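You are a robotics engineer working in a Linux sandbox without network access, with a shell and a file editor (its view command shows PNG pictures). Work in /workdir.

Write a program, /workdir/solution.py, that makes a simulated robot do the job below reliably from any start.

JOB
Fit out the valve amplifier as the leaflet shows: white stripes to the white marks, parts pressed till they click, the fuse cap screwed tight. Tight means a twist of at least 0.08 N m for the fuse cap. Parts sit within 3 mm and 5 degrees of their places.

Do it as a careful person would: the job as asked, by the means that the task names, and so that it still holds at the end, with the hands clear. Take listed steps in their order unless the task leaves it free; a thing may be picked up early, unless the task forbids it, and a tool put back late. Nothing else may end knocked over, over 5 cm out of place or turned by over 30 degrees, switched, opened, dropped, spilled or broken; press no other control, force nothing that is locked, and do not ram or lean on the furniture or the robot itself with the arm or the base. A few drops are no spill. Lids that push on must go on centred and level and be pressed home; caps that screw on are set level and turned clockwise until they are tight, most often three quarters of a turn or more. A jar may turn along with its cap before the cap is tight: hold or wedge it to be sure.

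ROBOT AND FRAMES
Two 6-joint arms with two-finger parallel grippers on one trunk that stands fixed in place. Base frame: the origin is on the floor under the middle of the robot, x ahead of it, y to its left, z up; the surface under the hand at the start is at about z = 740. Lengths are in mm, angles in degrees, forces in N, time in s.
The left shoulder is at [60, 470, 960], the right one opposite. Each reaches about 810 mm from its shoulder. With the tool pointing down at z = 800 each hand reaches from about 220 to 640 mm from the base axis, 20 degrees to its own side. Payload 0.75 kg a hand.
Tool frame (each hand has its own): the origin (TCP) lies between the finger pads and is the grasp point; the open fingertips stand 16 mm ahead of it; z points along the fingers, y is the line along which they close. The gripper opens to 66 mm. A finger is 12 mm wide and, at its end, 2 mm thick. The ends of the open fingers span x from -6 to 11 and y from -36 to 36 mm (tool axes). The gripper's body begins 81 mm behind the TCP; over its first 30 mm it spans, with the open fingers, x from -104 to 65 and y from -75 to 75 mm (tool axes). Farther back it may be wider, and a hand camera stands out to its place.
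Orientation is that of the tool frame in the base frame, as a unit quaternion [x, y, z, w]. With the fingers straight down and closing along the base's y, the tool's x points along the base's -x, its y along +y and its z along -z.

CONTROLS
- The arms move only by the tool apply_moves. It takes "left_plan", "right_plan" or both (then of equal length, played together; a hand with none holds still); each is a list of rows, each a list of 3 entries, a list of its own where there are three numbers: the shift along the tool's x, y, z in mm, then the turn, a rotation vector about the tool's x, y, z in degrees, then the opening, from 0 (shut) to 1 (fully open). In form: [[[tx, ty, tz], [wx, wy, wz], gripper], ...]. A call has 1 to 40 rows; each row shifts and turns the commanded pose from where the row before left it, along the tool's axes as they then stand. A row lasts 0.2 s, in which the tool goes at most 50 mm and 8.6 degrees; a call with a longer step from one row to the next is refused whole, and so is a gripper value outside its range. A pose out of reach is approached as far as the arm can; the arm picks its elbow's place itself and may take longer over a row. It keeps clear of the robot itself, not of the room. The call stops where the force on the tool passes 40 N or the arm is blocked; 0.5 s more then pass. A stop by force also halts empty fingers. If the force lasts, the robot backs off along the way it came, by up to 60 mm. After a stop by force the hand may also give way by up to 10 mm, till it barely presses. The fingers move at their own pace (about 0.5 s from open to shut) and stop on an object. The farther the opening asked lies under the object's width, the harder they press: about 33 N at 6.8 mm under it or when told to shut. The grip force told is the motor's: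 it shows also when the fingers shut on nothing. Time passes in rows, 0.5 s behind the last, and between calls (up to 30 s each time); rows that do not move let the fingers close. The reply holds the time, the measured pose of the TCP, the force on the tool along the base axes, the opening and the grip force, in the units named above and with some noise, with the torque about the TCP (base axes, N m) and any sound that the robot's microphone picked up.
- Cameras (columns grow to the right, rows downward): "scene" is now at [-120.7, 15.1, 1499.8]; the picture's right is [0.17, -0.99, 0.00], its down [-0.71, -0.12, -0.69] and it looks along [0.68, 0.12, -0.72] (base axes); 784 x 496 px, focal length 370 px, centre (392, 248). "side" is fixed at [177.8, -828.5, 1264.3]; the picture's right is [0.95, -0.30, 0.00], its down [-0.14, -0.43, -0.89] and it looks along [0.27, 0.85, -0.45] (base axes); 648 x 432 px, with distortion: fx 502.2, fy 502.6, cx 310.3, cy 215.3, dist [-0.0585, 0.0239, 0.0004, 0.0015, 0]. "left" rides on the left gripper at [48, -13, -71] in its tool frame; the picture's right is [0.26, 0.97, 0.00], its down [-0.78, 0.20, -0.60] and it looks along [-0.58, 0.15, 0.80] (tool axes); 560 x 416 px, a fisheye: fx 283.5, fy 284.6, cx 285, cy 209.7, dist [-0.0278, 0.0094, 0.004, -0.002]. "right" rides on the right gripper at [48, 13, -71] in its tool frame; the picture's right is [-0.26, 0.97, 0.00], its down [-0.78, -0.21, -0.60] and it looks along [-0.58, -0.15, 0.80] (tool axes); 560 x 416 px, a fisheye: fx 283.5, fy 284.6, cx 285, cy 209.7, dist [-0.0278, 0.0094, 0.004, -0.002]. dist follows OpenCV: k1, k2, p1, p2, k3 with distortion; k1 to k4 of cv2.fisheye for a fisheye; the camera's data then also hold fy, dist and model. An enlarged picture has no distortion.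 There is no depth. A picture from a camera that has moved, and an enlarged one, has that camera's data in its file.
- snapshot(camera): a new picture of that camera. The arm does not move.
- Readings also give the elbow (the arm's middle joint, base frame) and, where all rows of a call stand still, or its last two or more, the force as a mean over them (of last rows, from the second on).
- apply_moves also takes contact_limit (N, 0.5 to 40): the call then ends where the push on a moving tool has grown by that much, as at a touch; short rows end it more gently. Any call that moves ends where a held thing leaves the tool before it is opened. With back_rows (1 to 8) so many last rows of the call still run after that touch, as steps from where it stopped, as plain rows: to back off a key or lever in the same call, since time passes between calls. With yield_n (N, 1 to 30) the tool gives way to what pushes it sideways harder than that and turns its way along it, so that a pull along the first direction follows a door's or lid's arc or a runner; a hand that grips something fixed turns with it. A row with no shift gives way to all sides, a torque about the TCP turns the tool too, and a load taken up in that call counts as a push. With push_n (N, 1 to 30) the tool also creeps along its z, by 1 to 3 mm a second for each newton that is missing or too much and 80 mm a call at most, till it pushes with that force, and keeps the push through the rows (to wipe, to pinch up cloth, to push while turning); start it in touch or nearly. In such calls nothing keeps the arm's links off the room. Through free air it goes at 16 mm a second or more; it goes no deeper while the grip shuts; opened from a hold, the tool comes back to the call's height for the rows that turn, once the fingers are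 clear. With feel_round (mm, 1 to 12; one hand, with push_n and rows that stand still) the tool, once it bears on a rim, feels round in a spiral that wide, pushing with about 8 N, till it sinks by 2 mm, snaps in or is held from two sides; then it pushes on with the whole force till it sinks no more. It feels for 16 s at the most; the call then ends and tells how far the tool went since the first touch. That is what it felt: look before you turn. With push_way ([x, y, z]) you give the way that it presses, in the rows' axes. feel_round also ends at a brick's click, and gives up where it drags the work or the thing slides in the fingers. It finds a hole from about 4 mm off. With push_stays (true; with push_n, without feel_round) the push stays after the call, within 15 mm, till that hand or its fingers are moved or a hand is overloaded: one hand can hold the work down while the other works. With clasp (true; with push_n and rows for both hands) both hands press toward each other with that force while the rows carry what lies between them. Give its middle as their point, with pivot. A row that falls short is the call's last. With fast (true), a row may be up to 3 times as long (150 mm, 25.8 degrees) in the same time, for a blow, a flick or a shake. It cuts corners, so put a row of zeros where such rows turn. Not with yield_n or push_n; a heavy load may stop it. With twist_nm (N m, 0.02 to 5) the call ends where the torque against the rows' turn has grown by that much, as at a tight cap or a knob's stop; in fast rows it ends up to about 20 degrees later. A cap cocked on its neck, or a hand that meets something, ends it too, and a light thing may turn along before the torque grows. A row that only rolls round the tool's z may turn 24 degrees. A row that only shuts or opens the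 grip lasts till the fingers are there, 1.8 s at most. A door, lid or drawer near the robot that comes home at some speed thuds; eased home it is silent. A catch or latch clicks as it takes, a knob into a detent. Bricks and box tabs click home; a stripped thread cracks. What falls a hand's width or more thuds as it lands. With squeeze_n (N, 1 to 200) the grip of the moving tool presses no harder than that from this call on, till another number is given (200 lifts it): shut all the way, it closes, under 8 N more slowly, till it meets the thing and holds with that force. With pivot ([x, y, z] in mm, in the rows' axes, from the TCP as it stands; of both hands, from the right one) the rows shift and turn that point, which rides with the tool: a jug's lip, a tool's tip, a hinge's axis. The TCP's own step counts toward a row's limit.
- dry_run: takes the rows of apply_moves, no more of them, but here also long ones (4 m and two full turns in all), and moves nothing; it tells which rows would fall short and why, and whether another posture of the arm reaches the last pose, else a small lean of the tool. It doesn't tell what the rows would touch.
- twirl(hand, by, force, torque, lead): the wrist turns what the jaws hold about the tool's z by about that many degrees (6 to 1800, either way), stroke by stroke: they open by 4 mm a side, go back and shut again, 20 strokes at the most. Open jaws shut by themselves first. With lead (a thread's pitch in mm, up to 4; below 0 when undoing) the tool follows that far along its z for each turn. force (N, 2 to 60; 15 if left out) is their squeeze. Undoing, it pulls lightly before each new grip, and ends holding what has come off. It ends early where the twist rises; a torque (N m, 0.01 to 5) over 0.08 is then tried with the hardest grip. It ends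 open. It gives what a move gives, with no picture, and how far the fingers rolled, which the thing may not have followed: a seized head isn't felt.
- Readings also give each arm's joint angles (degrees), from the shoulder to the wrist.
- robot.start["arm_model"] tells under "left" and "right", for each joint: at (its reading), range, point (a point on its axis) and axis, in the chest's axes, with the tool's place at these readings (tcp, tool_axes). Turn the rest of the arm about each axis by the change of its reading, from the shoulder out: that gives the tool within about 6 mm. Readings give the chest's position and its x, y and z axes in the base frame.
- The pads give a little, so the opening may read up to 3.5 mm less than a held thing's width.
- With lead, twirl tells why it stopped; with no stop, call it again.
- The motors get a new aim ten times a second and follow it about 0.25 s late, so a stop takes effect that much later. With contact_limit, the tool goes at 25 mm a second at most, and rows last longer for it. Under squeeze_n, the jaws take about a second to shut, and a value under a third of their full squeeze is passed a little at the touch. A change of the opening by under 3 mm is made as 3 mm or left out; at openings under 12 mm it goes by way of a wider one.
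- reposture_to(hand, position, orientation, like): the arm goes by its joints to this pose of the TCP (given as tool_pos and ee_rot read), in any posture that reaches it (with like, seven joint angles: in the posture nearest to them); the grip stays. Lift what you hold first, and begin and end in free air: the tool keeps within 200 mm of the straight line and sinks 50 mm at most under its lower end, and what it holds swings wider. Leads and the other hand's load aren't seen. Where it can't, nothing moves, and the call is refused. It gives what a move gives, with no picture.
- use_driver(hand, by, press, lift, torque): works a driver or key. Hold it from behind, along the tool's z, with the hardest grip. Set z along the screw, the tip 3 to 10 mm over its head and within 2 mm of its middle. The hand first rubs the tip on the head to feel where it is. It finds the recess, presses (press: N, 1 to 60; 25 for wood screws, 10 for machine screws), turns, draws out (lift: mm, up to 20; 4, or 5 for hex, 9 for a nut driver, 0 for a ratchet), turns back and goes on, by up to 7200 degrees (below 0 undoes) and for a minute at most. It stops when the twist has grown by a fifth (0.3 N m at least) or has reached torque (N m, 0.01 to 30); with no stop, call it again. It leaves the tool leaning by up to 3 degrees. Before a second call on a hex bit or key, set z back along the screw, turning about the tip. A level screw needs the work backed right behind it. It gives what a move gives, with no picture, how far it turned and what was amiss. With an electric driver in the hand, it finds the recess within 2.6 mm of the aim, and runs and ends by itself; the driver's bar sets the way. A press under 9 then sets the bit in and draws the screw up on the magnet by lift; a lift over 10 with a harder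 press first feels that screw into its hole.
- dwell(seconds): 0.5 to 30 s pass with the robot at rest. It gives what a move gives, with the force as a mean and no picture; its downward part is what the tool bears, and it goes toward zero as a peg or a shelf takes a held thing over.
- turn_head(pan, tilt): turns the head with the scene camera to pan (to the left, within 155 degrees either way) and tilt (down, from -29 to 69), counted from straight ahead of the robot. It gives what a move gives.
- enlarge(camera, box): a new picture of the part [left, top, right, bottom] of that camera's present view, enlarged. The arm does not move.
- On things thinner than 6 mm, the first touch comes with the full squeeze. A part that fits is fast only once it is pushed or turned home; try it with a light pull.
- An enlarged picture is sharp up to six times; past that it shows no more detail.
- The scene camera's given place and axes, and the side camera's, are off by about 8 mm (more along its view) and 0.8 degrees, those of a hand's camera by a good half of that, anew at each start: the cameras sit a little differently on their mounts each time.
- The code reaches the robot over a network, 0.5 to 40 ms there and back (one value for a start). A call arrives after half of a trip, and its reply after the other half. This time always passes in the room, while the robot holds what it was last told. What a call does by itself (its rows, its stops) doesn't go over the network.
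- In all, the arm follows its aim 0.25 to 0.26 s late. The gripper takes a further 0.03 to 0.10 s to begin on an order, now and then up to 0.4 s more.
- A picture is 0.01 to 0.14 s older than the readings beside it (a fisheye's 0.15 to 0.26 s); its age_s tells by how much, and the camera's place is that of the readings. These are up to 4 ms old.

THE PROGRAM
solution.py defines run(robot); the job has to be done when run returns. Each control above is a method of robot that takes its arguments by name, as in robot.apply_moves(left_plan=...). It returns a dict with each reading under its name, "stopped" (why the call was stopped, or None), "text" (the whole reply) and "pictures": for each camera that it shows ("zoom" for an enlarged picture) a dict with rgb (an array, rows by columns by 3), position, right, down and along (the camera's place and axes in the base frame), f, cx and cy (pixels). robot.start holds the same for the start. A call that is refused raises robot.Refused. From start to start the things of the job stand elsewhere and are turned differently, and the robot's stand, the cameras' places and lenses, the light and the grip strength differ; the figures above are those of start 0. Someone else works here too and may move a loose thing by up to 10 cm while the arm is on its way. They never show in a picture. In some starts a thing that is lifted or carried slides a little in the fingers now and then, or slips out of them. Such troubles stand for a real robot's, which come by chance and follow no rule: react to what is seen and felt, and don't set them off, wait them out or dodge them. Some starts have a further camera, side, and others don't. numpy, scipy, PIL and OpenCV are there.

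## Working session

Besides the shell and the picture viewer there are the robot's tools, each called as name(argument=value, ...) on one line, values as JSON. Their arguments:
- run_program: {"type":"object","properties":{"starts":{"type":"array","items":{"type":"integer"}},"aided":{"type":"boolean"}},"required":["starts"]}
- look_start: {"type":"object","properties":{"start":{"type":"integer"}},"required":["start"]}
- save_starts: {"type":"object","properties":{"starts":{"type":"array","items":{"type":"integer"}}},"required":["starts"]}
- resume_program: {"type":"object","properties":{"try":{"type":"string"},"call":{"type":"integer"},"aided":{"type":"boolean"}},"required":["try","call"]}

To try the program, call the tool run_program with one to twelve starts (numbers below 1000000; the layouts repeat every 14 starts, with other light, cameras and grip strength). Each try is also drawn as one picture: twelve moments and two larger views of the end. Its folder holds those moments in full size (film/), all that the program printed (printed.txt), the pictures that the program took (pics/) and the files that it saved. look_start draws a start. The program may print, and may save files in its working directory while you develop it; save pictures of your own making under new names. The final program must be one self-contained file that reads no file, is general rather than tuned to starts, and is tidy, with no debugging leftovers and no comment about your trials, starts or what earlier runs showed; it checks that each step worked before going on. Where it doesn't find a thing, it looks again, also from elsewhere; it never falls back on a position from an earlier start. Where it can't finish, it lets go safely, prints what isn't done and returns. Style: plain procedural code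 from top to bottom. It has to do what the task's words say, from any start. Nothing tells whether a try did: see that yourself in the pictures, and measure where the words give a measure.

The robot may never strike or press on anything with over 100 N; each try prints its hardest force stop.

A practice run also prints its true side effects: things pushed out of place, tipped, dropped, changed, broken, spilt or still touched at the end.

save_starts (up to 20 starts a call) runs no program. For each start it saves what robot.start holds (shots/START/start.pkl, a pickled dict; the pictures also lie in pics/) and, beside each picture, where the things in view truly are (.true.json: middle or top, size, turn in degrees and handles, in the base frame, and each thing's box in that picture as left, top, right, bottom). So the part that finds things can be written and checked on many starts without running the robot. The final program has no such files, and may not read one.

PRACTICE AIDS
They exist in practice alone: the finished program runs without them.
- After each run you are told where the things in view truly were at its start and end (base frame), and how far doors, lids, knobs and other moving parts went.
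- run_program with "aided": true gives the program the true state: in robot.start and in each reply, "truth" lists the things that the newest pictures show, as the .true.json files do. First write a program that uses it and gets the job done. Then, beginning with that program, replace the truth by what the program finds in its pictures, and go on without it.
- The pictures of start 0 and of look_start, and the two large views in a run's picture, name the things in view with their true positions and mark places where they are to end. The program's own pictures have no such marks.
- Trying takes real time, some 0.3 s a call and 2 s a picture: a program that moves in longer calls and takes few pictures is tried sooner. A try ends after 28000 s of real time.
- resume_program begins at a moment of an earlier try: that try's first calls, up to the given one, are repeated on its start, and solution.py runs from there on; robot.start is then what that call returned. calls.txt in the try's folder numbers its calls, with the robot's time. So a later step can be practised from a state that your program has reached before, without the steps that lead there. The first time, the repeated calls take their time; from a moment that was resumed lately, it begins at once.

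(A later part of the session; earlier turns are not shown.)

```bash
cd /workdir; cat src/55_room.py src/60_plan.py
```

```text
# ---------------------------------------------------------------------------------------------
# Keeping clear. What is on the table is a map of heights, also kept grown by several margins.
# ---------------------------------------------------------------------------------------------
MAP_CORNER, MAP_SIZE = np.array([100, -700]), np.array([850, 1450])
MARGINS = (0, 1, 2, 3, 5, 8, 12, 20)
PALM_POINTS = {hand: np.vstack([skin(hull(s.points + 5 * np.sign(s.points - s.middle)), 20) for s in PALM[hand]])
               for hand in HANDS}
FINGER_POINTS = np.array([(x, y, z) for z in (16.5, 13, 9, 4, -2, -9, -17, -26, -36, -48, -60)
                          for sizes in [[np.interp(-z, -FINGER[:, 0], column) for column in FINGER.T]]
                          for x in np.linspace(*sizes[1:3], 3) for y in sizes[3:]])
FOREARM_POINTS = np.vstack([ring_points(42, z, 8) for z in range(0, 340, 30)])
HOME = {hand: posture(hand, shift(270, -SIDE[hand] * 500, 1030) @ rz(SIDE[hand] * 10) @ DOWN) for hand in HANDS}


def chassis_solids():
    return placed(world.chassis, CHASSIS_SOLIDS + [solid for part in world.fitted for solid in solids_of(part)])


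def map_room(*left_out):
    """Draw the maps of heights anew, without some loose parts."""
    top = np.full(MAP_SIZE, TABLE, np.float32)
    loose = [solid for part in world.loose if part not in left_out for solid in solids_of(part)]
    for solid in chassis_solids() + world.tray_solids + world.backdrop + loose:
        low, high = (np.clip(corner[:2] - MAP_CORNER + extra, 0, MAP_SIZE).astype(int)
                     for corner, extra in ((solid.points.min(0), 0), (solid.points.max(0), 2)))
        x, y = (np.arange(low[i], high[i]) + MAP_CORNER[i] for i in (0, 1))
        a, b, c, d = solid.planes.T
        c = np.where(np.abs(c) < 1e-6, 1e-6, c)
        levels = -(x[:, None, None] * a + y[:, None] * b + d) / c
        above, below = levels[..., c > 0].min(-1), levels[..., c < 0].max(-1)
        patch = top[low[0]:high[0], low[1]:high[1]]
        patch[:] = np.maximum(patch, np.where(above >= below, above, 0))
    world.heights = [top]
    for margin in range(1, MARGINS[-1] + 1):
        top = cv2.dilate(top, disc(1) if margin % 2 else np.ones((3, 3), np.uint8)) + np.float32(0.4)
        world.heights += [top] if margin in MARGINS else []


def clearance(points):
    """For each set of points, the widest margin that it keeps, or minus how deep it sinks in."""
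    cells = np.clip(np.round(points[..., :2] - MAP_CORNER).astype(int), 0, MAP_SIZE - 1)
    cells, z = cells[..., 0] * MAP_SIZE[1] + cells[..., 1], points[..., 2]
    room = np.minimum((z - world.heights[0].ravel()[cells]).min(-1), 0)
    for margin, heights in zip(MARGINS[1:], world.heights[1:]):
        free = room >= 0
        room[free] = np.where((z[free] > heights.ravel()[cells[free]]).all(-1), margin, room[free])
    return room


def crowding(room):
    """The cost of so small a clearance."""
    return np.interp(room, [-12, -4, 0, 1, 2, 3, 5, 8], [60, 16, 5, 3, 1.8, 1, 0.3, 0])


def hand_points(hand, width):
    finger = FINGER_POINTS + [0, width / 2, 0]
    return np.vstack([finger, finger * [1, -1, 1], PALM_POINTS[hand]])


def arm_points(hand, q, width, load=None):
    """Points of the hand, of what it holds and round the forearm."""
    frames = links(hand, q)
    held = [carry(frames[-1] @ load.pose, load.kind.points)] if load else []
    return np.vstack([carry(frames[-1], hand_points(hand, width)), *held, carry(frames[2] @ ry(90), FOREARM_POINTS)])


def arm_solids(hand, q, width, load=None):
    T = forward(hand, q)
    return hand_solids(hand, T, width) + forearm_solids(hand, q) + (placed(T, solids_of(load)) if load else [])


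def way_is_free(hand, corners, width, load, others):
    """Whether the arm keeps clear of the table's things, the trunk and some other solids along the way."""
    path = np.vstack([corners[0], paced(hand, corners, 20, 5)])
    points = np.array([arm_points(hand, q, width, load) for q in path])
    travelled = np.r_[0, np.cumsum(norm(np.diff(points[:, :len(FINGER_POINTS)], axis=0), axis=2).max(1))]
    away = np.array([travelled, travelled[-1] - travelled])
    for kept, wanted in ((clearance(points), 20), (gap(points[:, ::2], others), 35)):
        if (kept < np.minimum((kept[[0, -1], None] + 0.1 * away - 4).min(0), wanted)).any():
            return False
    ahead = points[:, :-len(FOREARM_POINTS), 0].min(1)
    return ahead.min() > min(60, ahead[0] - 5, ahead[-1] - 5)


def raised(hand, q, height):
    """The posture with the tool so much higher, and nearer to the shoulder if need be."""
    T = shift(z=height) @ forward(hand, q)
    inward = unit((SHOULDER[hand] - T[:3, 3]) * [1, 1, 0])
    found = posture(hand, np.array([shift(*inward * d) @ T for d in range(0, 100, 10)]))
    return next((p for p in found if np.abs(p - q).max() < 70), q)


def travel(hand, goal, rest=1):
    """Take the arm to a posture by a free way."""
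    if np.isnan(goal).any():
        raise Trouble("a place is out of reach")
    start, arm, other = joints(hand), arms[hand], arms[OTHER[hand]]
    others = arm_solids(OTHER[hand], joints(OTHER[hand]), other.width, other.load)
    ways = [[raised(hand, start, a), raised(hand, goal, b)] for a, b in
            ((0, 0), (50, 0), (0, 50), (60, 60), (120, 50), (50, 120), (130, 130), (200, 200))]
    ways += [[raised(hand, start, a), HOME[hand], raised(hand, goal, a)] for a in (0, 70, 150)]
    chance = np.random.default_rng(0)
    for height in np.tile([0, 70, 140], 25):
        via = (start + goal) / 2 + chance.normal(size=6) * [25, 20, 20, 35, 20, 50]
        via = np.clip(via, LOWEST + [9, 9, 30, 9, 14, 9], HIGHEST - 9)
        ways.append([raised(hand, start, height), via, raised(hand, goal, height)])
    for way in ways:
        if way_is_free(hand, [start, *way, goal], arm.width, arm.load, others):
            return follow({hand: paced(hand, [start, *way, goal])}, rest)
    raise Trouble("there is no free way for the arm")


def park(*hands):
    for hand in hands:
        if np.abs(joints(hand) - HOME[hand]).max() > 5:
            travel(hand, HOME[hand])


def withdraw(hand, height=40):
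    """Take the hand straight up, or else back, as far as it reaches."""
    T = tool(hand)
    for goal in (shift(z=height) @ T, shift(z=height / 2) @ T @ shift(z=-height / 2), T @ shift(z=-height)):
        if np.abs(posture(hand, goal, 1) - joints(hand)).max() < 50:
            return straight(hand, goal, 10, 0)


# ---------------------------------------------------------------------------------------------
# Choosing grasps. A grasp is the tool's pose in a part's frame, with the pads on the part's axis
# at some height, tilted from "straight down the axis" about the line along which they close.
# ---------------------------------------------------------------------------------------------
# For each kind: the height of the grasp that fits it, those that leave room for that grasp, and others.
GRIPS = {LARGE: (62, (36, 30, 11), (44, 53, 62)), BROWN: (57, (32, 27, 11), (41, 50, 60)),
         SMALL: (45, (18, 13, 8), (25, 33, 42)), CAPACITOR: (47, (20, 13), (28, 37, 46)),
         SCREEN: (62, (38, 33, 43), (22, 54)), GREY_KNOB: (12.5, (5,), ()), BLACK_KNOB: (12.5, (5,), ()),
         CAP: (15, (7,), ()), FUSE: (31, (10, 5), (16,)), COVER: (40, (), ())}
SPINS = {COVER: (0, 180), **{kind: range(0, 360, 30) for kind in (CAPACITOR, SCREEN, CAP, FUSE)}}


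def width_at(kind, height):
    return 2 * np.interp(height, *np.array(kind.profile).T[::-1])


def grasps(heights, tilts, turns, depths=(8,)):
    """Rows of height, tilt, turn and depth (of the part's axis along the tool's z), and their poses."""
    poses = (np.array([shift(z=h) for h in heights])[:, None, None, None]
             @ np.array([rz(turn) for turn in turns])[:, None]
             @ np.array([ry(tilt) @ DOWN for tilt in tilts])[:, None, None]
             @ np.array([shift(-PAD[0], 0, -depth) for depth in depths]))
    return np.array(list(itertools.product(heights, tilts, turns, depths)), float), poses.reshape(-1, 4, 4)


def pose_costs(hand, poses, width, ways):
    """The cost of working at each of the tool's poses, which it comes to and leaves by the ways (shifts)."""
    q = posture(hand, poses)
    cost = strain(q)
    for way in ways:
        far = posture(hand, way(poses), 2)
        cost[~(np.abs(far - q).max(-1) < 60)] = np.inf
    able = np.isfinite(cost)
    if able.any():
        cost[able] += crowding(clearance(carry(poses[able], hand_points(hand, width))))
    return cost


def best_pose(hand, poses, extra, width, ways):
    """The index and the cost of the cheapest of the poses, each of which costs so much extra."""
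    least = extra + strain(posture(hand, poses))
    order, best = np.argsort(least)[:(least < 40).sum()], (0, np.inf)
    for first in range(0, len(order), 400):
        batch = order[first:first + 400]
        if least[batch[0]] >= best[1]:
            break
        cost = extra[batch] + pose_costs(hand, poses[batch], width, ways)
        best = min(best, (batch[cost.argmin()], cost.min()), key=lambda pair: pair[1])
    return best


def lifted(height):
    return lambda poses: shift(z=height) @ poses


def backed(distance):
    return lambda poses: poses @ shift(z=-distance)


def seat_costs(hand, job, holds):
    """The cost of fitting a job's part with each of the grasps; some reach should be left for corrections."""
    seat, tilt = world.chassis @ job.pose, atan2(holds[:, 2, 0], -holds[:, 2, 2])
    over, farther = lifted(job.rims[0] + 25), shift(*12 * unit((seat[:3, 3] - SHOULDER[hand]) * [1, 1, 0]))
    cost = pose_costs(hand, seat @ holds, width_at(job.kind, GRIPS[job.kind][0]) + 7, [over])
    cost += np.minimum(strain(posture(hand, farther @ over(seat @ holds))), 6)
    return cost + (tilt / 18) ** 2 + np.maximum(tilt, 0) / 10 + np.where(np.abs(tilt) > 56, np.inf, 0)


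def seat_grasps(hand, job):
    """The grasps with which a hand can fit a job's part, and their costs, cheapest first."""
    _, holds = grasps([GRIPS[job.kind][0]], range(-48, 49, 6), (90, 270) if job.kind is COVER else range(0, 360, 15))
    cost = seat_costs(hand, job, holds)
    order = np.argsort(cost)[:(cost < 18).sum()]
    return holds[order], cost[order]


def spun(kind, holds):
    """For each grasp, all that are as good as it on a part that looks the same when turned."""
    return np.array([rz(spin) for spin in SPINS.get(kind, [0])]) @ holds[:, None]


def cheapest(options):
    return min((option for option in options if option.cost < 40), key=lambda option: option.cost, default=None)


def pick_options(hand, part, holds, extra, width, aside=0, **more):
    """The best of the grasps (which cost so much extra and lie so far aside) with the fingers opened more and less."""
    poses, options = part.pose @ holds, []
    extra = extra + np.nan_to_num(np.abs(posture(hand, poses) - joints(hand)).max(-1)) / 250
    for room in (12, 7) if len(holds) else ():
        opening = min(width + room, OPENING)
        tight = np.interp(room / 2 - np.abs(aside), (-2.5, 0.5, 3.5, 6), (7, 2.5, 0.7, 0))
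        i, cost = best_pose(hand, poses, extra + tight, opening, [backed(25), lifted(30)])
        options.append(Record(hand=hand, part=part, hold=holds[i], cost=cost, opening=opening, width=width, **more))
    return options


def leaning(holds, cost, leans):
    """The grasps leaned sideways by each of some angles, with the room left to the upper finger, and their costs."""
    holds = [shift(z=abs(lean) / 8) @ holds @ shift(*PAD) @ rx(lean) @ shift(*-PAD - (0, lean / 7, abs(lean) / 4))
             for lean in leans]
    return np.vstack(holds), np.concatenate([cost + abs(lean) / 2.5 for lean in leans])


def picks_to_fit(hand, part, seats):
    """Picks of a standing part with the grasps (and their costs) by which the hand can fit it."""
    holds, width = spun(part.kind, seats[0][:80]), width_at(part.kind, GRIPS[part.kind][0])
    return pick_options(hand, part, holds.reshape(-1, 4, 4), np.repeat(seats[1][:80], holds.shape[1]), width, fits=True)


def upright(part):
    """Whether a part is one to take from above, as it is to be fitted."""
    return part.kind not in LONG and part.stance == "standing"


def picks_to_move(hand, part):
    """Picks of any part that is only to be set down elsewhere."""
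    if not upright(part):
        return picks_across(hand, part, 0)
    height = GRIPS[part.kind][0]
    rows, holds = grasps([height], range(-48, 49, 6), (90, 270) if part.kind is COVER else range(0, 360, 15))
    leans = (0, -6, 6, -12, 12, -17, 17) if part.kind is COVER else [0]
    holds, cost = leaning(holds, ((rows[:, 1] + 24) / 18) ** 2, leans)
    return pick_options(hand, part, holds, cost, width_at(part.kind, height), fits=False)


def picks_across(hand, part, again=7):
    """Picks of a part across its body or by its foot; again: the cost of one that leaves no room at its top."""
    up, lying = heading(part.pose[2, :3]), part.stance == "lying"
    tilts = np.outer(range(140, 181, 10) if part.stance == "inverted" else range(40, 141, 10), (-1, 1)).ravel()
    turns = [up + side + flip for side in range(-51, 52, 3) for flip in (0, 180)] if lying else range(0, 360, 20)
    asides = np.array([0, -3, 3, -6, 6] if lying else [0])
    nudges = np.array([rz(up) @ shift(y=aside) @ rz(-up) for aside in asides])
    _, low, high = GRIPS[part.kind]
    options = []
    for rank, height in enumerate(low + high):
        rows, holds = grasps([height], tilts, turns, (13, 14.5) if part.kind is FUSE else (6, 10, 13))
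        poses = part.pose @ holds
        tilt, slope = np.abs(rows[:, 1]), 90 - acos(np.abs(poses[:, 2, 1]))
        passable = (height in low) & (tilt > 75) & ((tilt < 105) | (part.kind is not SCREEN))
        extra = (((tilt - 95) / 35) ** 2 + (slope / 22) ** 2 + np.interp(rows[:, 3], (6, 10, 13), (0, 0.4, 2))
                 + again * ~passable + 0.3 * rank)
        able = (poses[:, 2, 2] < -0.3) & np.isfinite(strain(posture(hand, poses, 0)))
        options += pick_options(hand, part, (nudges[:, None] @ holds[able]).reshape(-1, 4, 4),
                                np.tile(extra[able], len(asides)), width_at(part.kind, height),
                                np.repeat(asides, able.sum()), fits=False)
    return options


def best_pick(parts, choose, *left_out):
    """The cheapest way to pick up one of the parts; choose(hand, part) tells the ways there are."""
    options = []
    for part in parts:
        map_room(part, *left_out)
        options += [option for hand in HANDS for option in choose(hand, part)]
    map_room()
    return cheapest(options)


def best_push(hand, part, way):
    """The pose from which shut fingertips best push a lying part sideways by a shift, and its cost."""
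    middle, radius = middle_of(part.kind, part.pose), width_at(part.kind, part.kind.height / 2) / 2
    rows = np.array(list(itertools.product((0, 15, 30), range(0, 60, 10), range(0, 360, 30), (-20, 0, 20))))
    poses = np.array([aimed(hand, middle - (radius * cos(rise) + 3) * unit(way) + radius * sin(rise) * Z, *lean)
                      for rise, *lean in rows]) @ shift(*-TIP)
    map_room(part)
    later = pose_costs(hand, shift(*way) @ poses, 0, [lifted(30)])
    later += 3 * crowding(clearance(carry(shift(*way + 3 * Z) @ part.pose, part.kind.points)[None]))
    map_room()
    i, cost = best_pose(hand, poses, later / 2 + rows[:, 0] / 30, 0, [lifted(25), backed(25)])
    return poses[i], cost


def free_rests(kind, stance, keep_off):
    """Poses in which a part can rest on the table or a mat with room round it."""
    low, high = bench()
    places = np.array([shift(x, y, floor_under((x, y, 0)) - MAT) for x in range(290, 640, 25)
                       for y in np.arange(low + 50, high - 50, 25)])
    turns = np.array([resting(kind, stance, 0, 0, yaw) for yaw in range(0, 360, 30)])
    rests = (places[:, None] @ turns).reshape(-1, 4, 4)
    ground = carry(rests, kind.points[::2])
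    ground[..., 2] = np.repeat(places[:, 2, 3], len(turns))[:, None] + MAT + 10
    free = clearance(ground) >= 20
    for solid in keep_off:
        free[free] = gap(ground[free], [solid]) > 15
    return rests[free]


def best_rest(hand, stance, job, keep_off):
    """Where the hand had best set its load down: if for a job, where a hand can pick it up and fit it."""
    load = arms[hand].load
    rests = free_rests(load.kind, stance, keep_off)
    extra = norm(rests[:, :2, 3] - tool(hand)[:2, 3], axis=1) / 200
    if stance == "lying":
        on_table = rests[:, 2, 3] < TABLE + load.kind.radius + 1
        extra += 4 * on_table + np.maximum(norm(rests[:, :2, 3] - SHOULDER[hand][:2], axis=1) - 500, 0) / 30
        slants = np.array([0, 20, 35, 50])        # held by its top, it is let down foot first
        heel = shift(load.kind.radius, 0, -load.kind.pins / 2)
        tips = [heel @ ry(-slant) @ inv(heel) @ rz(spin - heading(load.pose[2, :3]))
                for slant in slants for spin in (0, 180)]
        rests, extra = (rests[:, None] @ tips).reshape(-1, 4, 4), (extra[:, None] + np.repeat(slants, 2) / 5).ravel()
    elif job and stance == "standing":
        later = np.full(len(rests), np.inf)
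        for taker in HANDS:
            holds, costs = seat_grasps(taker, job)
            spare = grasps(GRIPS[job.kind][:1], range(-48, 1, 6), [90])[1]      # to move it once more
            holds, costs = np.vstack([holds, spare]), np.r_[costs, np.full(len(spare), costs.min(initial=50) + 12)]
            for i in np.unique(holds[:, 2, 0].round(2), return_index=True)[1]:
                cost = pose_costs(taker, rests @ holds[i], min(load.width + 12, OPENING), [backed(25), lifted(30)])
                later = np.minimum(later, cost + costs[i])
        extra += np.minimum(later, 25)
    i, cost = best_pose(hand, rests @ inv(load.pose), extra, min(load.width + 12, OPENING), [lifted(30)])
    if cost > 40:
        raise Trouble(f"there is no place for the {load.kind.name}")
    return rests[i]


ORIENTATIONS = np.array([frame((0, 0, 0), R) for R in Rotation.random(1500, random_state=1).as_matrix()])


def hands_apart(giver, relative, way_in, opening):
    """The least gap between the hands while one comes to a pose in the other's frame and the other backs off."""
    width = arms[giver].width
    taker = hand_points(OTHER[giver], opening)
    coming = np.array([shift(*way_in * d) @ relative for d in (0, 20, 45)])
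    staying = np.array([shift(z=d) @ relative for d in (0, 20, 45)])
    return min(gap(carry(coming, taker), hand_solids(giver, np.eye(4), width)).min(),
               gap(carry(staying, taker), hand_solids(giver, np.eye(4), width + 12)).min())


def meeting(giver, relative, way_in, target):
    """The best pose of the giver's tool for a handover after which the other arm goes to a posture."""
    taker, load = OTHER[giver], arms[giver].load
    middle = middle_of(load.kind, load.pose)
    places = np.array([shift(x, y, z) for x in (330, 420) for y in (-60, 40, 140) for z in (1010, 1090)])
    poses = (places[:, None] @ ORIENTATIONS @ shift(*-middle)).reshape(-1, 4, 4)
    poses = poses[np.isfinite(strain(posture(giver, poses)))]
    cost, close, apart = 0, {}, {}
    for hand, here, off, near in ((giver, poses, poses @ shift(z=-60), joints(giver)),
                                  (taker, poses @ relative, poses @ shift(*way_in * 55) @ relative, target)):
        q, far = close[hand], apart[hand] = posture(hand, here), posture(hand, off)
        cost = cost + strain(q) + strain(far) + np.nan_to_num((np.abs(q - near) + 3 * np.abs(q - far)).max(-1)) / 120
    for i in np.argsort(cost)[:min(25, (cost < 12).sum())]:
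        points = {hand: arm_points(hand, close[hand][i], OPENING, arms[hand].load) for hand in HANDS}
        solids = {hand: arm_solids(hand, close[hand][i], OPENING) + placed(poses[i], solids_of(load)) for hand in HANDS}
        if all(clearance(points[hand][None] - 25 * Z)[0] >= 20 and points[hand][:, 0].min() > 60
               and gap(points[hand], forearm_solids(OTHER[hand], close[OTHER[hand]][i])) > 30
               and way_is_free(hand, [apart[hand][i], HOME[hand]], OPENING, None, solids[OTHER[hand]])
               for hand in HANDS):
            return poses[i], cost[i]
    return None, np.inf


def plan_handover(giver, job):
    """The best way to pass the held part into a grasp with which the other hand can fit it."""
    taker, load = OTHER[giver], arms[giver].load
    width = width_at(job.kind, GRIPS[job.kind][0])
    opening, way_in, options, tried = min(width + 14, OPENING), load.pose[:3, 2], [], []
    for hold, seat_cost in zip(*seat_grasps(taker, job)):
        if options and (len(options) > 7 or seat_cost > cheapest(options).cost - 1):
            break
        if any(np.allclose(hold, variant) for variant in tried):
            continue
        variants = spun(job.kind, hold[None])[0]
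        rooms = np.array([hands_apart(giver, load.pose @ variant, way_in, opening) for variant in variants])
        tried += list(variants)
        target = posture(taker, world.chassis @ job.pose @ hold)
        for i in np.argsort(-rooms)[:min(3, (rooms > 1.5).sum())]:
            pose, cost = meeting(giver, load.pose @ variants[i], way_in, target)
            if pose is not None:
                options.append(Record(pose=pose, hold=variants[i], opening=opening, width=width,
                                      cost=seat_cost + cost + crowding(rooms[i])))
    return cheapest(options)
```

```bash
cd /workdir; cat src/75_pick.py src/90_run.py
```

```text
# ---------------------------------------------------------------------------------------------
# Picking parts up, looking them over, passing them on and setting them down
# ---------------------------------------------------------------------------------------------
TURNS = np.arange(0, 360, 0.5)
CLEAR = 0.18
OTHER_WAY = {"lying": "lying", "standing": "inverted", "inverted": "standing"}


def part_view(camera, kind, T, border):
    return look(camera, ball(middle_of(kind, T), np.hypot(kind.radius, kind.height / 2) + border))


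def stripe_signs(view, kind, T):
    """For each turn of a valve at T about its axis, how clearly the view shows its stripe there, or NaN where it
    doesn't show that side. The stripe is an even, pale bar; a gleam on the base fades towards its edges."""
    out, side = (np.column_stack([sin(TURNS + a), -cos(TURNS + a), 0 * TURNS]) for a in (0, 90))
    (radius, _), (_, neck), *_ = kind.profile
    middles = np.array([(radius + 0.3) * out + z * Z for z in np.linspace(0.2, 0.8, 9) * neck])
    facing = (unit((carry(inv(T), view.camera[:3, 3]) - middles[4]) * [1, 1, 0]) * out).sum(1) > 0.5
    points = carry(T, middles + np.linspace(-3.1, 3.1, 7)[:, None, None, None] * side)
    light = np.log(sample(view.rgb, project(view, points)).min(-1) + 15)
    fading = np.ptp(light[2:5], axis=0) + np.maximum(light[[1, 5]] - light[[0, 6]], 0).mean(0)
    steps = light[2:5].min(0) - light[[1, 5]].mean(0) - fading
    covered = hidden(points[::3].reshape(-1, 3), view.camera[:3, 3], view.covers, 0.5).reshape(3, 9, -1).any(0)
    clarity = np.sort(np.where(covered | ~inside(view, project(view, points[3])), -9, steps), 0)[-3]
    return np.where(facing & (clarity > -9), np.maximum(clarity, 0), np.nan)


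def pin_signs(view, kind, T):
    """For each turn of a valve at T about its axis, how clearly the view shows the gleam of its pins there."""
    holes, step = (SMALL_PINS, 0.3) if kind is SMALL else (LARGE_PINS, 0.345)
    pins = np.array([(x, y, -z * kind.pins) for x, y in holes for z in (0.2, 0.35, 0.5, 0.65)])
    across = np.outer(np.arange(-6, 7) * step, unit(np.cross(Z, carry(inv(T), view.camera[:3, 3]))))
    points = carry(np.array([rz(turn) for turn in TURNS]), pins)[:, :, None] + across
    light = np.log(sample(view.rgb, project(view, carry(T, points))).mean(-1) + 15)
    ridge = light[..., 4:9] - np.maximum(light[..., :5], light[..., 8:])
    return np.clip(ridge.reshape(len(TURNS), 4, 4, 5).mean(2), -0.3, 0.6).mean(1).max(1)


def stripe_turn(signs):
    """The turn at which some views show the stripe, and in how many of them; if in none, where they saw least."""
    seen, signs = np.isfinite(signs), np.nan_to_num(signs)
    near = maximum_filter1d(signs, 21, mode="wrap")
    if near.max() < CLEAR:
        return TURNS[gaussian_filter1d(seen.any(0) + 0.01 * seen.sum(0), 20, mode="wrap").argmin()], 0
    best = np.argmax((near * (near >= CLEAR)).sum(0) + 0.01 * signs.sum(0))
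    weights = np.maximum(signs - 0.5 * near, 0).sum(0)[(np.arange(-20, 21) + best) % len(TURNS)]
    return TURNS[best] + np.linspace(-10, 10, 41) @ weights / weights.sum(), (near[:, best] >= CLEAR).sum()


def fuse_in_stand(view, T):
    """The fuse as it fits the view in its stand near T, which shows better than the fuse does."""
    _, _, outer, inner, height = FUSE_STAND[0]
    edges = stand_edges(0, 0, outer, inner, height, 1.5)
    T = fit([view], lambda eye: edges, T, freedom(T, (6, 6, 1.5), (0, 0, 0)), 5).pose
    view.covers += placed(T, [drum(inner, 0, height - 2)])
    fuse = matched(view, FUSE, "standing", T, 0, 0.4, 0.3)
    fuse.score += 0.45 * (fuse.edges > 0.25)
    return fuse


def close_matches(view, part):
    """The part as it fits a close view about where it was: as it lay, the other way round and, if a knob, turned."""
    kind, T = part.kind, part.pose
    if kind is FUSE and part.stance == "standing" and near_stand(FUSE, T):
        return [fuse_in_stand(view, shift(*T[:2, 3], MAT))]
    rise, found = 7 if on_deck(kind, T) else 3, []
    for stance, T in ((part.stance, T), (OTHER_WAY[part.stance], flipped(kind, T))):
        if stance in sum(STANCES[kind], []):
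            first = matched(view, kind, stance, T, 5, 6, rise)
            if kind.pins and stance == "standing":      # its inside is in the shade, so the colours tell little
                first.score = max(first.score, first.edges ** 2)
            turns = range(10, 360, 10) if kind in KNOBS and stance == "standing" else ()
            found += [first] + [matched(view, kind, stance, first.pose @ rz(turn), 0, 1, 1) for turn in turns]
    return found


def cap_is_reversed(view, T):
    """Whether the end of the cap that the view shows belies the pose T: its foot is hollow, its top evenly lit."""
    eye = carry(inv(T), view.camera[:3, 3])
    end = CAP.height * (eye[2] > CAP.height / 2)
    rim, middle = (np.log(sample(view.rgb, project(view, carry(T, ring_points(r, end, 24))))[:, :2].mean(-1) + 10)
                   for r in (11.2, 7.5))
    hollow = np.percentile(np.abs(rim - middle), 60) > 0.12 + 0.25 * abs(unit(eye - end * Z)[2])
    return hollow == (end > 0)


def look_closely(hand, part):
    """Measure a loose part's pose with the hand's camera. If it doesn't show clearly where it was, look round
    there, then also from higher up. Tell whether it was in place."""
    kind, middle = part.kind, middle_of(part.kind, part.pose)
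    others = [other for other in world.loose if other is not part]
    close = part_view(hand, kind, part.pose, 30)
    close.covers += chassis_solids() + bodies(others) + world.tray_solids * (floor_under(middle) == TABLE)
    found = close_matches(close, part)
    for higher in (False, True):
        if any(map(is_clear, found)):
            break
        view = look_down(hand, middle, 160, 240) if higher else look(hand, ball(middle, 120))
        plan = view and plan_view([view], middle[:2] - 160, middle[:2] + 160, others)
        for other in likeliest(candidates(plan, kind, sum(STANCES[kind], []), 6), [kind], others) if plan else ():
            other.score *= 0.85
            found.append(other)
    best = max(found, key=lambda guess: guess.edges * guess.score)
    if best.score < 0.25:
        world.loose.remove(part)
        world.refuted.append(part)
        raise Trouble(f"the {kind.name} is not where it was")
    swing = angle(best.pose[:3, 2], part.pose[:3, 2])
    in_place = norm(middle_of(kind, best.pose) - middle) < 12 and min(swing, 180 - swing) < 20
    part.stance, part.pose, world.measured = best.stance, best.pose, [part] * bool(is_clear(best))
    if kind in LONG and part.stance == "lying":     # it can't lie deeper than its floor
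        middle = middle_of(kind, part.pose)
        part.pose = shift(z=np.clip(floor_under(middle) + 0.95 * kind.radius - 1 - middle[2], 0, 3)) @ part.pose
    if kind is CAP and in_place and cap_is_reversed(close, part.pose):
        part.stance, part.pose = OTHER_WAY[part.stance], flipped(kind, part.pose)
    return in_place


def load_seen(hand, views):
    """The load's pose in the hand as some views show it, and the score of that. A long part may have slid between
    the pads, and a knob may have turned."""
    load, T = arms[hand].load, tool(hand)
    twists = freedom(T @ shift(*PAD), (3, 0.5, 3), (0.8, 5, 0.8))
    found = fit(views, load.kind.outline, T @ load.pose, twists, 4)
    if load.kind in LONG and found.score < 0.42:
        wide = freedom(T @ shift(*PAD), (3, 1.5, 3), (2.5, 5, 2.5))
        slid = max((fit(views, load.kind.outline, T @ shift(x, 0, z) @ load.pose, wide)
                    for x, z, _ in [(0, 0, 0), *ring_points(11, 0, 6)]), key=lambda f: f.support * f.score)
        if slid.support > found.support + 11 and slid.score > found.score + 0.12:
            found = slid
    if load.kind in KNOBS and found.support > 16:
        twists = np.vstack([twists, freedom(found.pose, (0, 0, 0), (0, 0, 4))])
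        turns = {turn: fit(views, load.kind.outline, found.pose @ rz(turn), twists, 0) for turn in range(-72, 73, 6)}
        found = turns[max(turns, key=lambda turn: turns[turn].support * turns[turn].score * (1 - abs(turn) / 400))]
    return inv(T) @ found.pose, found.score


def differs(kind, A, B, slide, swing):
    return norm(middle_of(kind, A) - middle_of(kind, B)) > slide or angle(A[:3, 2], B[:3, 2]) > swing


def lies_as_it_did(hand):
    """Measure the load anew with its hand's camera; tell whether that shows it much as before."""
    check_hold(hand)
    load = arms[hand].load
    view = part_view(hand, load.kind, tool(hand) @ load.pose, 12)
    pose, score = load_seen(hand, [view])
    same = score > load.score - 0.15 and not differs(load.kind, pose, load.pose, 6, 8)
    load.pose, load.score, load.view = pose if score > 0.25 else load.pose, score, view
    return same


def between_pads(kind, pose):
    """A part's pose in the hand, brought into line with the pads; the cover yields by a few degrees only."""
    middle = pose[:3, 3] + pose[:3, 2] * ((PAD - pose[:3, 3]) @ pose[:3, 2])
    if kind is COVER:
        square = np.cross(pose[:3, 0], Y * np.sign(pose[1, 0]))
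        square *= sin(4) / max(norm(square), sin(4))
    else:
        square = np.cross(pose[:3, 2], pose[:3, 2] * [1, 0, 1])
    return shift(*middle * [1, 0, 1]) @ turned(np.degrees(square)) @ shift(*-middle) @ pose


def close_on(hand, kind, T, width, lift=0):
    """Shut the fingers on the part at T, gently till it is lifted by so much; it is then the hand's load."""
    grip(hand, 0, 6)
    pose = between_pads(kind, inv(tool(hand)) @ T)
    if lift:
        straight(hand, shift(z=lift) @ tool(hand), 3)
    if not max(width - 6, 1) < grip(hand, 0) < width + (5.5 if kind is COVER else 2.5):
        return False
    arms[hand].load = Record(kind=kind, pose=pose, width=arms[hand].width, tries=0, score=0)
    return True


def approach(hand, T):
    """A posture from which the hand's camera sees the place of a grasp at T."""
    for back, up in ((65, 0), (45, 25), (25, 40), (40, 0), (25, 0)):
        q = posture(hand, shift(z=up) @ T @ shift(z=-back), 2)
        if np.abs(q - posture(hand, T, 0)).max() < 60:
            return q
    raise Trouble("a place is out of reach")


def pick_up(parts, choose):
    """Pick up the part that is easiest to get; choose(hand, part) tells the ways of doing so."""
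    option = best_pick(parts, choose)
    if not option:
        world.refuted, world.measured = world.refuted + parts, []
        raise Trouble(f"there is no grasp on the {parts[0].kind.name}")
    hand, part = option.hand, option.part
    park(OTHER[hand])
    for _ in range(4):
        arms[hand].opening = OPENING
        travel(hand, approach(hand, part.pose @ option.hold), 2)
        in_place = look_closely(hand, part)
        option = best_pick([part], lambda taker, _: choose(hand, part) if taker == hand else [])
        if not option:
            raise Trouble(f"there is no grasp on the {part.kind.name}")
        goal = part.pose @ option.hold
        step, swing = inv(tool(hand)) @ goal, np.abs(posture(hand, goal) - joints(hand)).max()
        if in_place and swing < 45 and norm(turn_of(step)) < 25 and norm(step[:3, 3]) < 95:
            break
    else:
        travel(hand, approach(hand, goal))
    arms[hand].opening = option.opening
    straight(hand, goal @ shift(z=-24))
    straight(hand, goal, 5)
    settle_at(hand, goal, PAD, 1, 3)
    scooped = part.stance == "lying" and abs(goal[2, 1]) > sin(15)
    if scooped:     # the lower finger has to stay down as it shuts
        straight(hand, shift(z=-5) @ goal, 2)
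    world.loose.remove(part)
    map_room()
    held = close_on(hand, part.kind, part.pose, option.width, 10 * scooped)
    if not held or part.kind is FUSE:
        world.refuted.append(part)
    if not held:
        grip(hand, option.opening)
        straight(hand, goal @ shift(z=-24))
        raise Trouble(f"the grasp on the {part.kind.name} missed")
    straight(hand, shift(z=30) @ goal, 6)
    check_hold(hand)
    return option


def check_hold(hand):
    if arms[hand].width < arms[hand].load.width - 6 or arms[hand].width < 1:
        name, arms[hand].load = arms[hand].load.kind.name, None
        raise Trouble(f"the {name} slipped out of the hand")


def show(hand, point, facing):
    """Hold a point of the load up with a direction of it (both in the tool's frame) towards the scene camera;
    tell the view and the load's pose in it, if the arm can do that."""
    eye, arm = state.head[:3, 3], arms[hand]
    places = np.array([(x, -SIDE[hand] * y, z) for x in (260, 360) for y in (90, 220) for z in (1000, 1100)])
    poses = np.array([along(place, eye - place, Z) @ rz(spin) for place in places for spin in range(0, 360, 15)])
    poses = poses @ inv(along(point, facing, np.roll(facing, 1) + 0.1))
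    q = posture(hand, poses)
    cost = strain(q) + np.nan_to_num(np.abs(q - joints(hand)).max(1)) / 40 + norm(poses[:, :3, 3] - eye, axis=1) / 150
    other = arm_solids(OTHER[hand], joints(OTHER[hand]), OPENING)
    for i in np.argsort(cost)[:min(40, np.isfinite(cost).sum())]:
        points = arm_points(hand, q[i], arm.width, arm.load)
        if (clearance(points[None])[0] >= 20 and gap(points, other) > 40 and points[:-len(FOREARM_POINTS), 0].min() > 80
                and not hidden(ball(carry(poses[i], point), 20), eye, forearm_solids(hand, q[i]) + other).any()):
            travel(hand, q[i], 2)
            T = tool(hand) @ arm.load.pose
            view = part_view("scene", arm.load.kind, T, 18)
            found = fit([view], arm.load.kind.outline, T, freedom(frame(carry(T, Z * 20)), [3] * 3, [1.5] * 3), 4)
            return Record(view=view, pose=found.pose, score=found.score)
    return None


def show_side(hand, side):
    load = arms[hand].load
    return show(hand, carry(load.pose, 10 * Z), load.pose[:3, :3] @ (sin(side), -cos(side), -0.2))


def find_stripe(hand, sides, needed, shown=(), signs=()):
    """Show the scene camera sides of the held valve till so many show its stripe; if none does, go by its pins."""
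    load, sides, shown = arms[hand].load, list(sides), list(shown)
    signs = [np.full(len(TURNS), np.nan), *signs, *(stripe_signs(s.view, load.kind, s.pose) for s in shown)]
    turn, views = stripe_turn(signs)
    while sides and views < needed:
        side = min(sides, key=lambda side: abs(wrap(side - turn)))
        sides.remove(side)
        new = (not views or abs(wrap(side - turn)) < 70) and show_side(hand, side)
        if new:
            shown.append(new)
            signs.append(stripe_signs(new.view, load.kind, new.pose))
            turn, views = stripe_turn(signs)
    if not views and shown:
        turn = TURNS[sum(pin_signs(s.view, load.kind, s.pose) for s in shown).argmax()]
    load.pose = load.pose @ rz(turn)


def find_load(hand):
    """Find the load anew with the scene camera: it may have swung between the pads or lie the other way round."""
    load, pad = arms[hand].load, tool(hand) @ shift(*PAD)
    view = look("scene", ball(pad[:3, 3], load.kind.height))
    guesses = [pad @ ry(swing) @ shift(*-PAD) @ load.pose for swing in range(0, 360, 12)]
    found = [fit([view], load.kind.outline, T, freedom(pad, (6, 3, 6), (1.5, 5, 1.5)), 3)
             for T in guesses + [tool(hand) @ flipped(load.kind, load.pose)]]
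    best = max(found, key=lambda f: f.support * (1 - 0.25 / max(f.score, 0.01)))
    load.pose = between_pads(load.kind, inv(tool(hand)) @ best.pose)


def end_is_closed(view, T):
    """Whether the upper end of the screen at T is evenly lit, as the inside of a tube is not."""
    points = carry(T, np.vstack([ring_points(r, SCREEN.height, 24) for r in (3, 6, 9, 12, 14)]))
    light = np.log(sample(view.rgb, project(view, points)).mean(-1) + 10)
    return np.ptp(np.percentile(light, (5, 95))) < 0.3


def find_closed_end(hand, ahead):
    """Show the scene camera either end of the held screen, from the side that is ahead of the fingers."""
    load = arms[hand].load
    for slant in (0.7, 0.7, 0.3, 0.3):
        shown = show(hand, carry(load.pose, Z * SCREEN.height), unit(load.pose[:3, 2] + slant * ahead))
        if not shown or not end_is_closed(shown.view, shown.pose):
            load.pose = flipped(SCREEN, load.pose)
        if shown:
            return
    raise Trouble("the screen can't be shown to the camera")


def look_over(hand):
    """Find out just how a long part lies in the hand that picked it up."""
    load = arms[hand].load
    for _ in range(2):
        lies_as_it_did(hand)
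        signs = [stripe_signs(load.view, load.kind, tool(hand) @ load.pose)] if load.kind.pins else []
        ahead = unit(Z - load.pose[:3, 2] * load.pose[2, 2])
        sides = list(heading(ahead @ load.pose[:3, :3]) + np.array([45, 135, 0, 180, 90]))
        shown = None
        while sides and not shown:
            shown = show_side(hand, sides.pop(0))
        if not shown or shown.score > 0.47:
            break
        find_load(hand)
    if load.kind.pins:
        find_stripe(hand, sides, 1, [shown] * bool(shown), signs)
    if load.kind is SCREEN:
        find_closed_end(hand, ahead)


def hand_over(giver, plan):
    """Pass the load, which is at the meeting place, to the other hand."""
    taker, load = OTHER[giver], arms[giver].load
    T = tool(giver) @ load.pose
    arms[taker].opening = plan.opening
    travel(taker, posture(taker, T @ shift(z=55) @ plan.hold, 0), 2)
    check_hold(giver)
    T = tool(giver) @ load.pose
    found = fit([part_view(taker, load.kind, T, 15)], load.kind.outline, T,
                freedom(T @ shift(z=load.kind.height / 2), (3, 3, 2), (1.5, 1.5, 0)), 4)
    T = found.pose if found.score > 0.25 else T
    straight(taker, T @ plan.hold, 6)
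    settle_at(taker, T @ plan.hold, PAD, 1, 3)
    try:
        taken = close_on(taker, load.kind, T, plan.width)
    except Trouble:         # the call ends where the taker's fingers pull the part out of the giver's
        taken = close_on(taker, load.kind, T, plan.width)
    if not taken:
        grip(taker, plan.opening)
        straight(taker, T @ shift(z=55) @ plan.hold)
        raise Trouble(f"the {load.kind.name} was not taken over")
    arms[giver].load = None
    grip(giver, load.width + 14)
    straight(giver, tool(giver) @ shift(z=-60), 12, 0)
    park(giver)


def pass_on(giver, job):
    """Pass the load into a grasp with which the other hand can fit it; tell whether there was a way."""
    for _ in range(3):
        if job.kind in LONG:
            look_over(giver)
        plan = plan_handover(giver, job)
        if not plan:
            return False
        travel(giver, posture(giver, plan.pose), 2)
        if lies_as_it_did(giver):
            break
    hand_over(giver, plan)
    return True


def set_down(hand, job=None, keep_off=()):
    """Set the load down clear of some solids, and if for a job, where it is easy to take for that."""
    load = arms[hand].load
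    tilt = angle(load.pose[:3, 2], -Z)
    stance = "lying" if load.kind in LONG + [FUSE] or 60 < tilt < 135 else "standing" if tilt < 90 else "inverted"
    rest = best_rest(hand, stance, job, keep_off)
    goal = rest @ inv(load.pose)
    travel(hand, posture(hand, shift(z=25) @ goal, 0))
    straight(hand, shift(z=3) @ goal, 6)
    straight(hand, shift(z=-1.2) @ goal, 2)
    arms[hand].load = None
    world.loose.append(Record(kind=load.kind, stance=stance, pose=rest, edges=0, score=1))
    grip(hand, load.width + 13)
    withdraw(hand)
    map_room()
    if stance == "lying" and rest[2, 2] > 0.1:
        survey()


def roll_aside(part, way):
    """Push a lying part sideways with shut fingertips."""
    hand = min(HANDS, key=lambda hand: best_push(hand, part, way)[1])
    park(OTHER[hand])
    arms[hand].opening = OPENING
    travel(hand, approach(hand, best_push(hand, part, way)[0]), 2)
    in_place = look_closely(hand, part)
    start, cost = best_push(hand, part, way)
    if in_place and cost < 30:
        grip(hand, 0, 8)
        travel(hand, posture(hand, shift(z=25) @ start, 0))
        straight(hand, start, 5)
        settle_at(hand, start, TIP, 1, 3)
        world.measured = []
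        straight(hand, shift(*way + 3 * unit(way)) @ start, 1.5)
        withdraw(hand)
        survey()


def make_room(parts, choose):
    """If it is hard to pick up any of the parts, move a neighbour away, or roll one of them clear."""
    option = best_pick(parts, choose)
    cost = option.cost if option else 45
    distance = lambda other: min(norm(other.pose[:3, 3] - part.pose[:3, 3]) for part in parts)
    for other in sorted(world.loose, key=distance) if cost > 12 else ():
        if other.kind not in (FUSE, parts[0].kind) and distance(other) < 220:
            freed = best_pick(parts, choose, other)
            if freed and freed.cost < cost - 5 and best_pick([other], picks_to_move):
                hand = pick_up([other], picks_to_move).hand
                return set_down(hand, keep_off=[drum(170, TABLE, DECK, freed.part.pose[:2, 3])])
    for part, distance in itertools.product(parts, (12, -12, 24, -24)) if cost > 20 else ():
        way = distance * unit(np.cross(Z, part.pose[:3, 2]))
        rolled = Record(**{**vars(part), "pose": shift(*way) @ part.pose})
        freed = part.stance == "lying" and best_pick([rolled], choose, part)
        if freed and freed.cost < cost - 6 and min(best_push(hand, part, way)[1] for hand in HANDS) < 20:
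            return roll_aside(part, way)


# ---------------------------------------------------------------------------------------------
# The job, in the leaflet's order: the part, its place, the height of its foot when it is home
# and the heights above that at which it has to pass a rim.
# ---------------------------------------------------------------------------------------------
STEPS = ([(COVER, TRANSFORMER, 0, (51, 40)), (FUSE, FUSE_HOLDER, 0, (20,)), (CAP, FUSE_HOLDER, 12, (20,))]
         + [(CAPACITOR, place, 0, (12,)) for place in CLAMPS]
         + [(SMALL, socket[:2], 12.7, (10,)) for socket in SOCKETS[:2]] + [(BROWN, SOCKETS[4][:2], 17, (14,))]
         + [(SCREEN, socket[:2], 0, (69, 13)) for socket in SOCKETS[:2]]
         + [(LARGE, socket[:2], 17, (14,)) for socket in SOCKETS[2:4]]
         + [(kind, SHAFTS[i], 3, (13,)) for kind, i in ((BLACK_KNOB, 1), (GREY_KNOB, 0), (GREY_KNOB, 2))])
JOBS = [Record(kind=kind, pose=shift(*place, z), rims=rims, stop=6 * (kind is CAP),
               clicks=kind not in (COVER, FUSE, CAP)) for kind, place, z, rims in STEPS]


def get_bearings():
    for _ in range(3):
        try:
            calibrate()
            return survey()
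        except Exception as trouble:
            print(f"Trouble: {trouble}.")
            follow({hand: paced(hand, [joints(hand), HOME[hand]]) for hand in HANDS})
    raise Trouble("the chassis and its trays are not to be seen")


def clear_the_way(goal):
    """Move the parts that the chassis would push along."""
    stand, way = (hull(np.vstack([carry(T, FOOTPRINT + z * Z) for T in poses for z in (50, -50)]))
                  for poses in ([world.chassis], [world.chassis, goal]))
    for part in list(world.loose):
        points = carry(part.pose, part.kind.points)
        if gap(points, [way]) < min(8, gap(points, [stand]) - 4) and best_pick([part], picks_to_move):
            set_down(pick_up([part], picks_to_move).hand, keep_off=[way])


def draw_up(tolerance):
    """Bring the chassis to within so much of where the hands can work on it; square it if it will turn."""
    yaw = heading(world.chassis[:3, 0])
    yaw += np.clip(90 * round(yaw / 90) - yaw, -15, 15)
    for attempt in range(5):
        goal = chassis_goal(yaw if attempt < 2 else heading(world.chassis[:3, 0]))
        if way_to_go(world.chassis, goal) < tolerance:
            return
        clear_hands()
        clear_the_way(goal)
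        slide_chassis(goal)
        survey()


def clear_hands(keep=False):
    """Take the hands off whatever they are at and park them; they may keep a part that is ready to be fitted."""
    for hand, arm in arms.items():
        if not arm.load or arm.width < max(arm.load.width - 6, 1):
            arm.load = None
            grip(hand, arm.width + 12)
    for hand, arm in sorted(arms.items(), key=lambda item: item[1].load is not None):
        for _ in range(3):
            if clearance(arm_points(hand, joints(hand), arm.width, arm.load)[None])[0] < 12:
                withdraw(hand, 35)
        if arm.load and not (keep and 0 < arm.load.tries < TRIES):
            set_down(hand)
        park(hand)


def persist(step, *arguments):
    """Do a step; after a trouble, clear the hands, look everything over and try again."""
    for attempt in range(10):
        try:
            if attempt:
                clear_hands(keep=True)
                moved = check_chassis()
                survey()
                if moved > 30 and step is not draw_up:
                    draw_up(60)
            return step(*arguments)
        except Exception as trouble:
            print(f"Trouble: {trouble}.")
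    raise Trouble("a step failed again and again")


def run(robot):
    undone = [f"the {job.kind.name} is not fitted" for job in JOBS]
    undone.insert(3, "the fuse cap is not screwed tight")
    try:
        begin(robot)
        get_bearings()
        with contextlib.suppress(Trouble):
            persist(draw_up, 24)
        for job in JOBS:
            for step in [fit_part] + [tighten] * (job.kind is CAP):
                persist(step, job)
                undone.pop(0)
    except Exception as trouble:
        print(f"Giving up: {trouble}.")
    for _ in range(3):
        try:
            clear_hands()
            break
        except Exception as trouble:
            print(f"Trouble: {trouble}.")
    print("Not done: " + "; ".join(undone) + "." if undone else "The amplifier is fitted out.")
```

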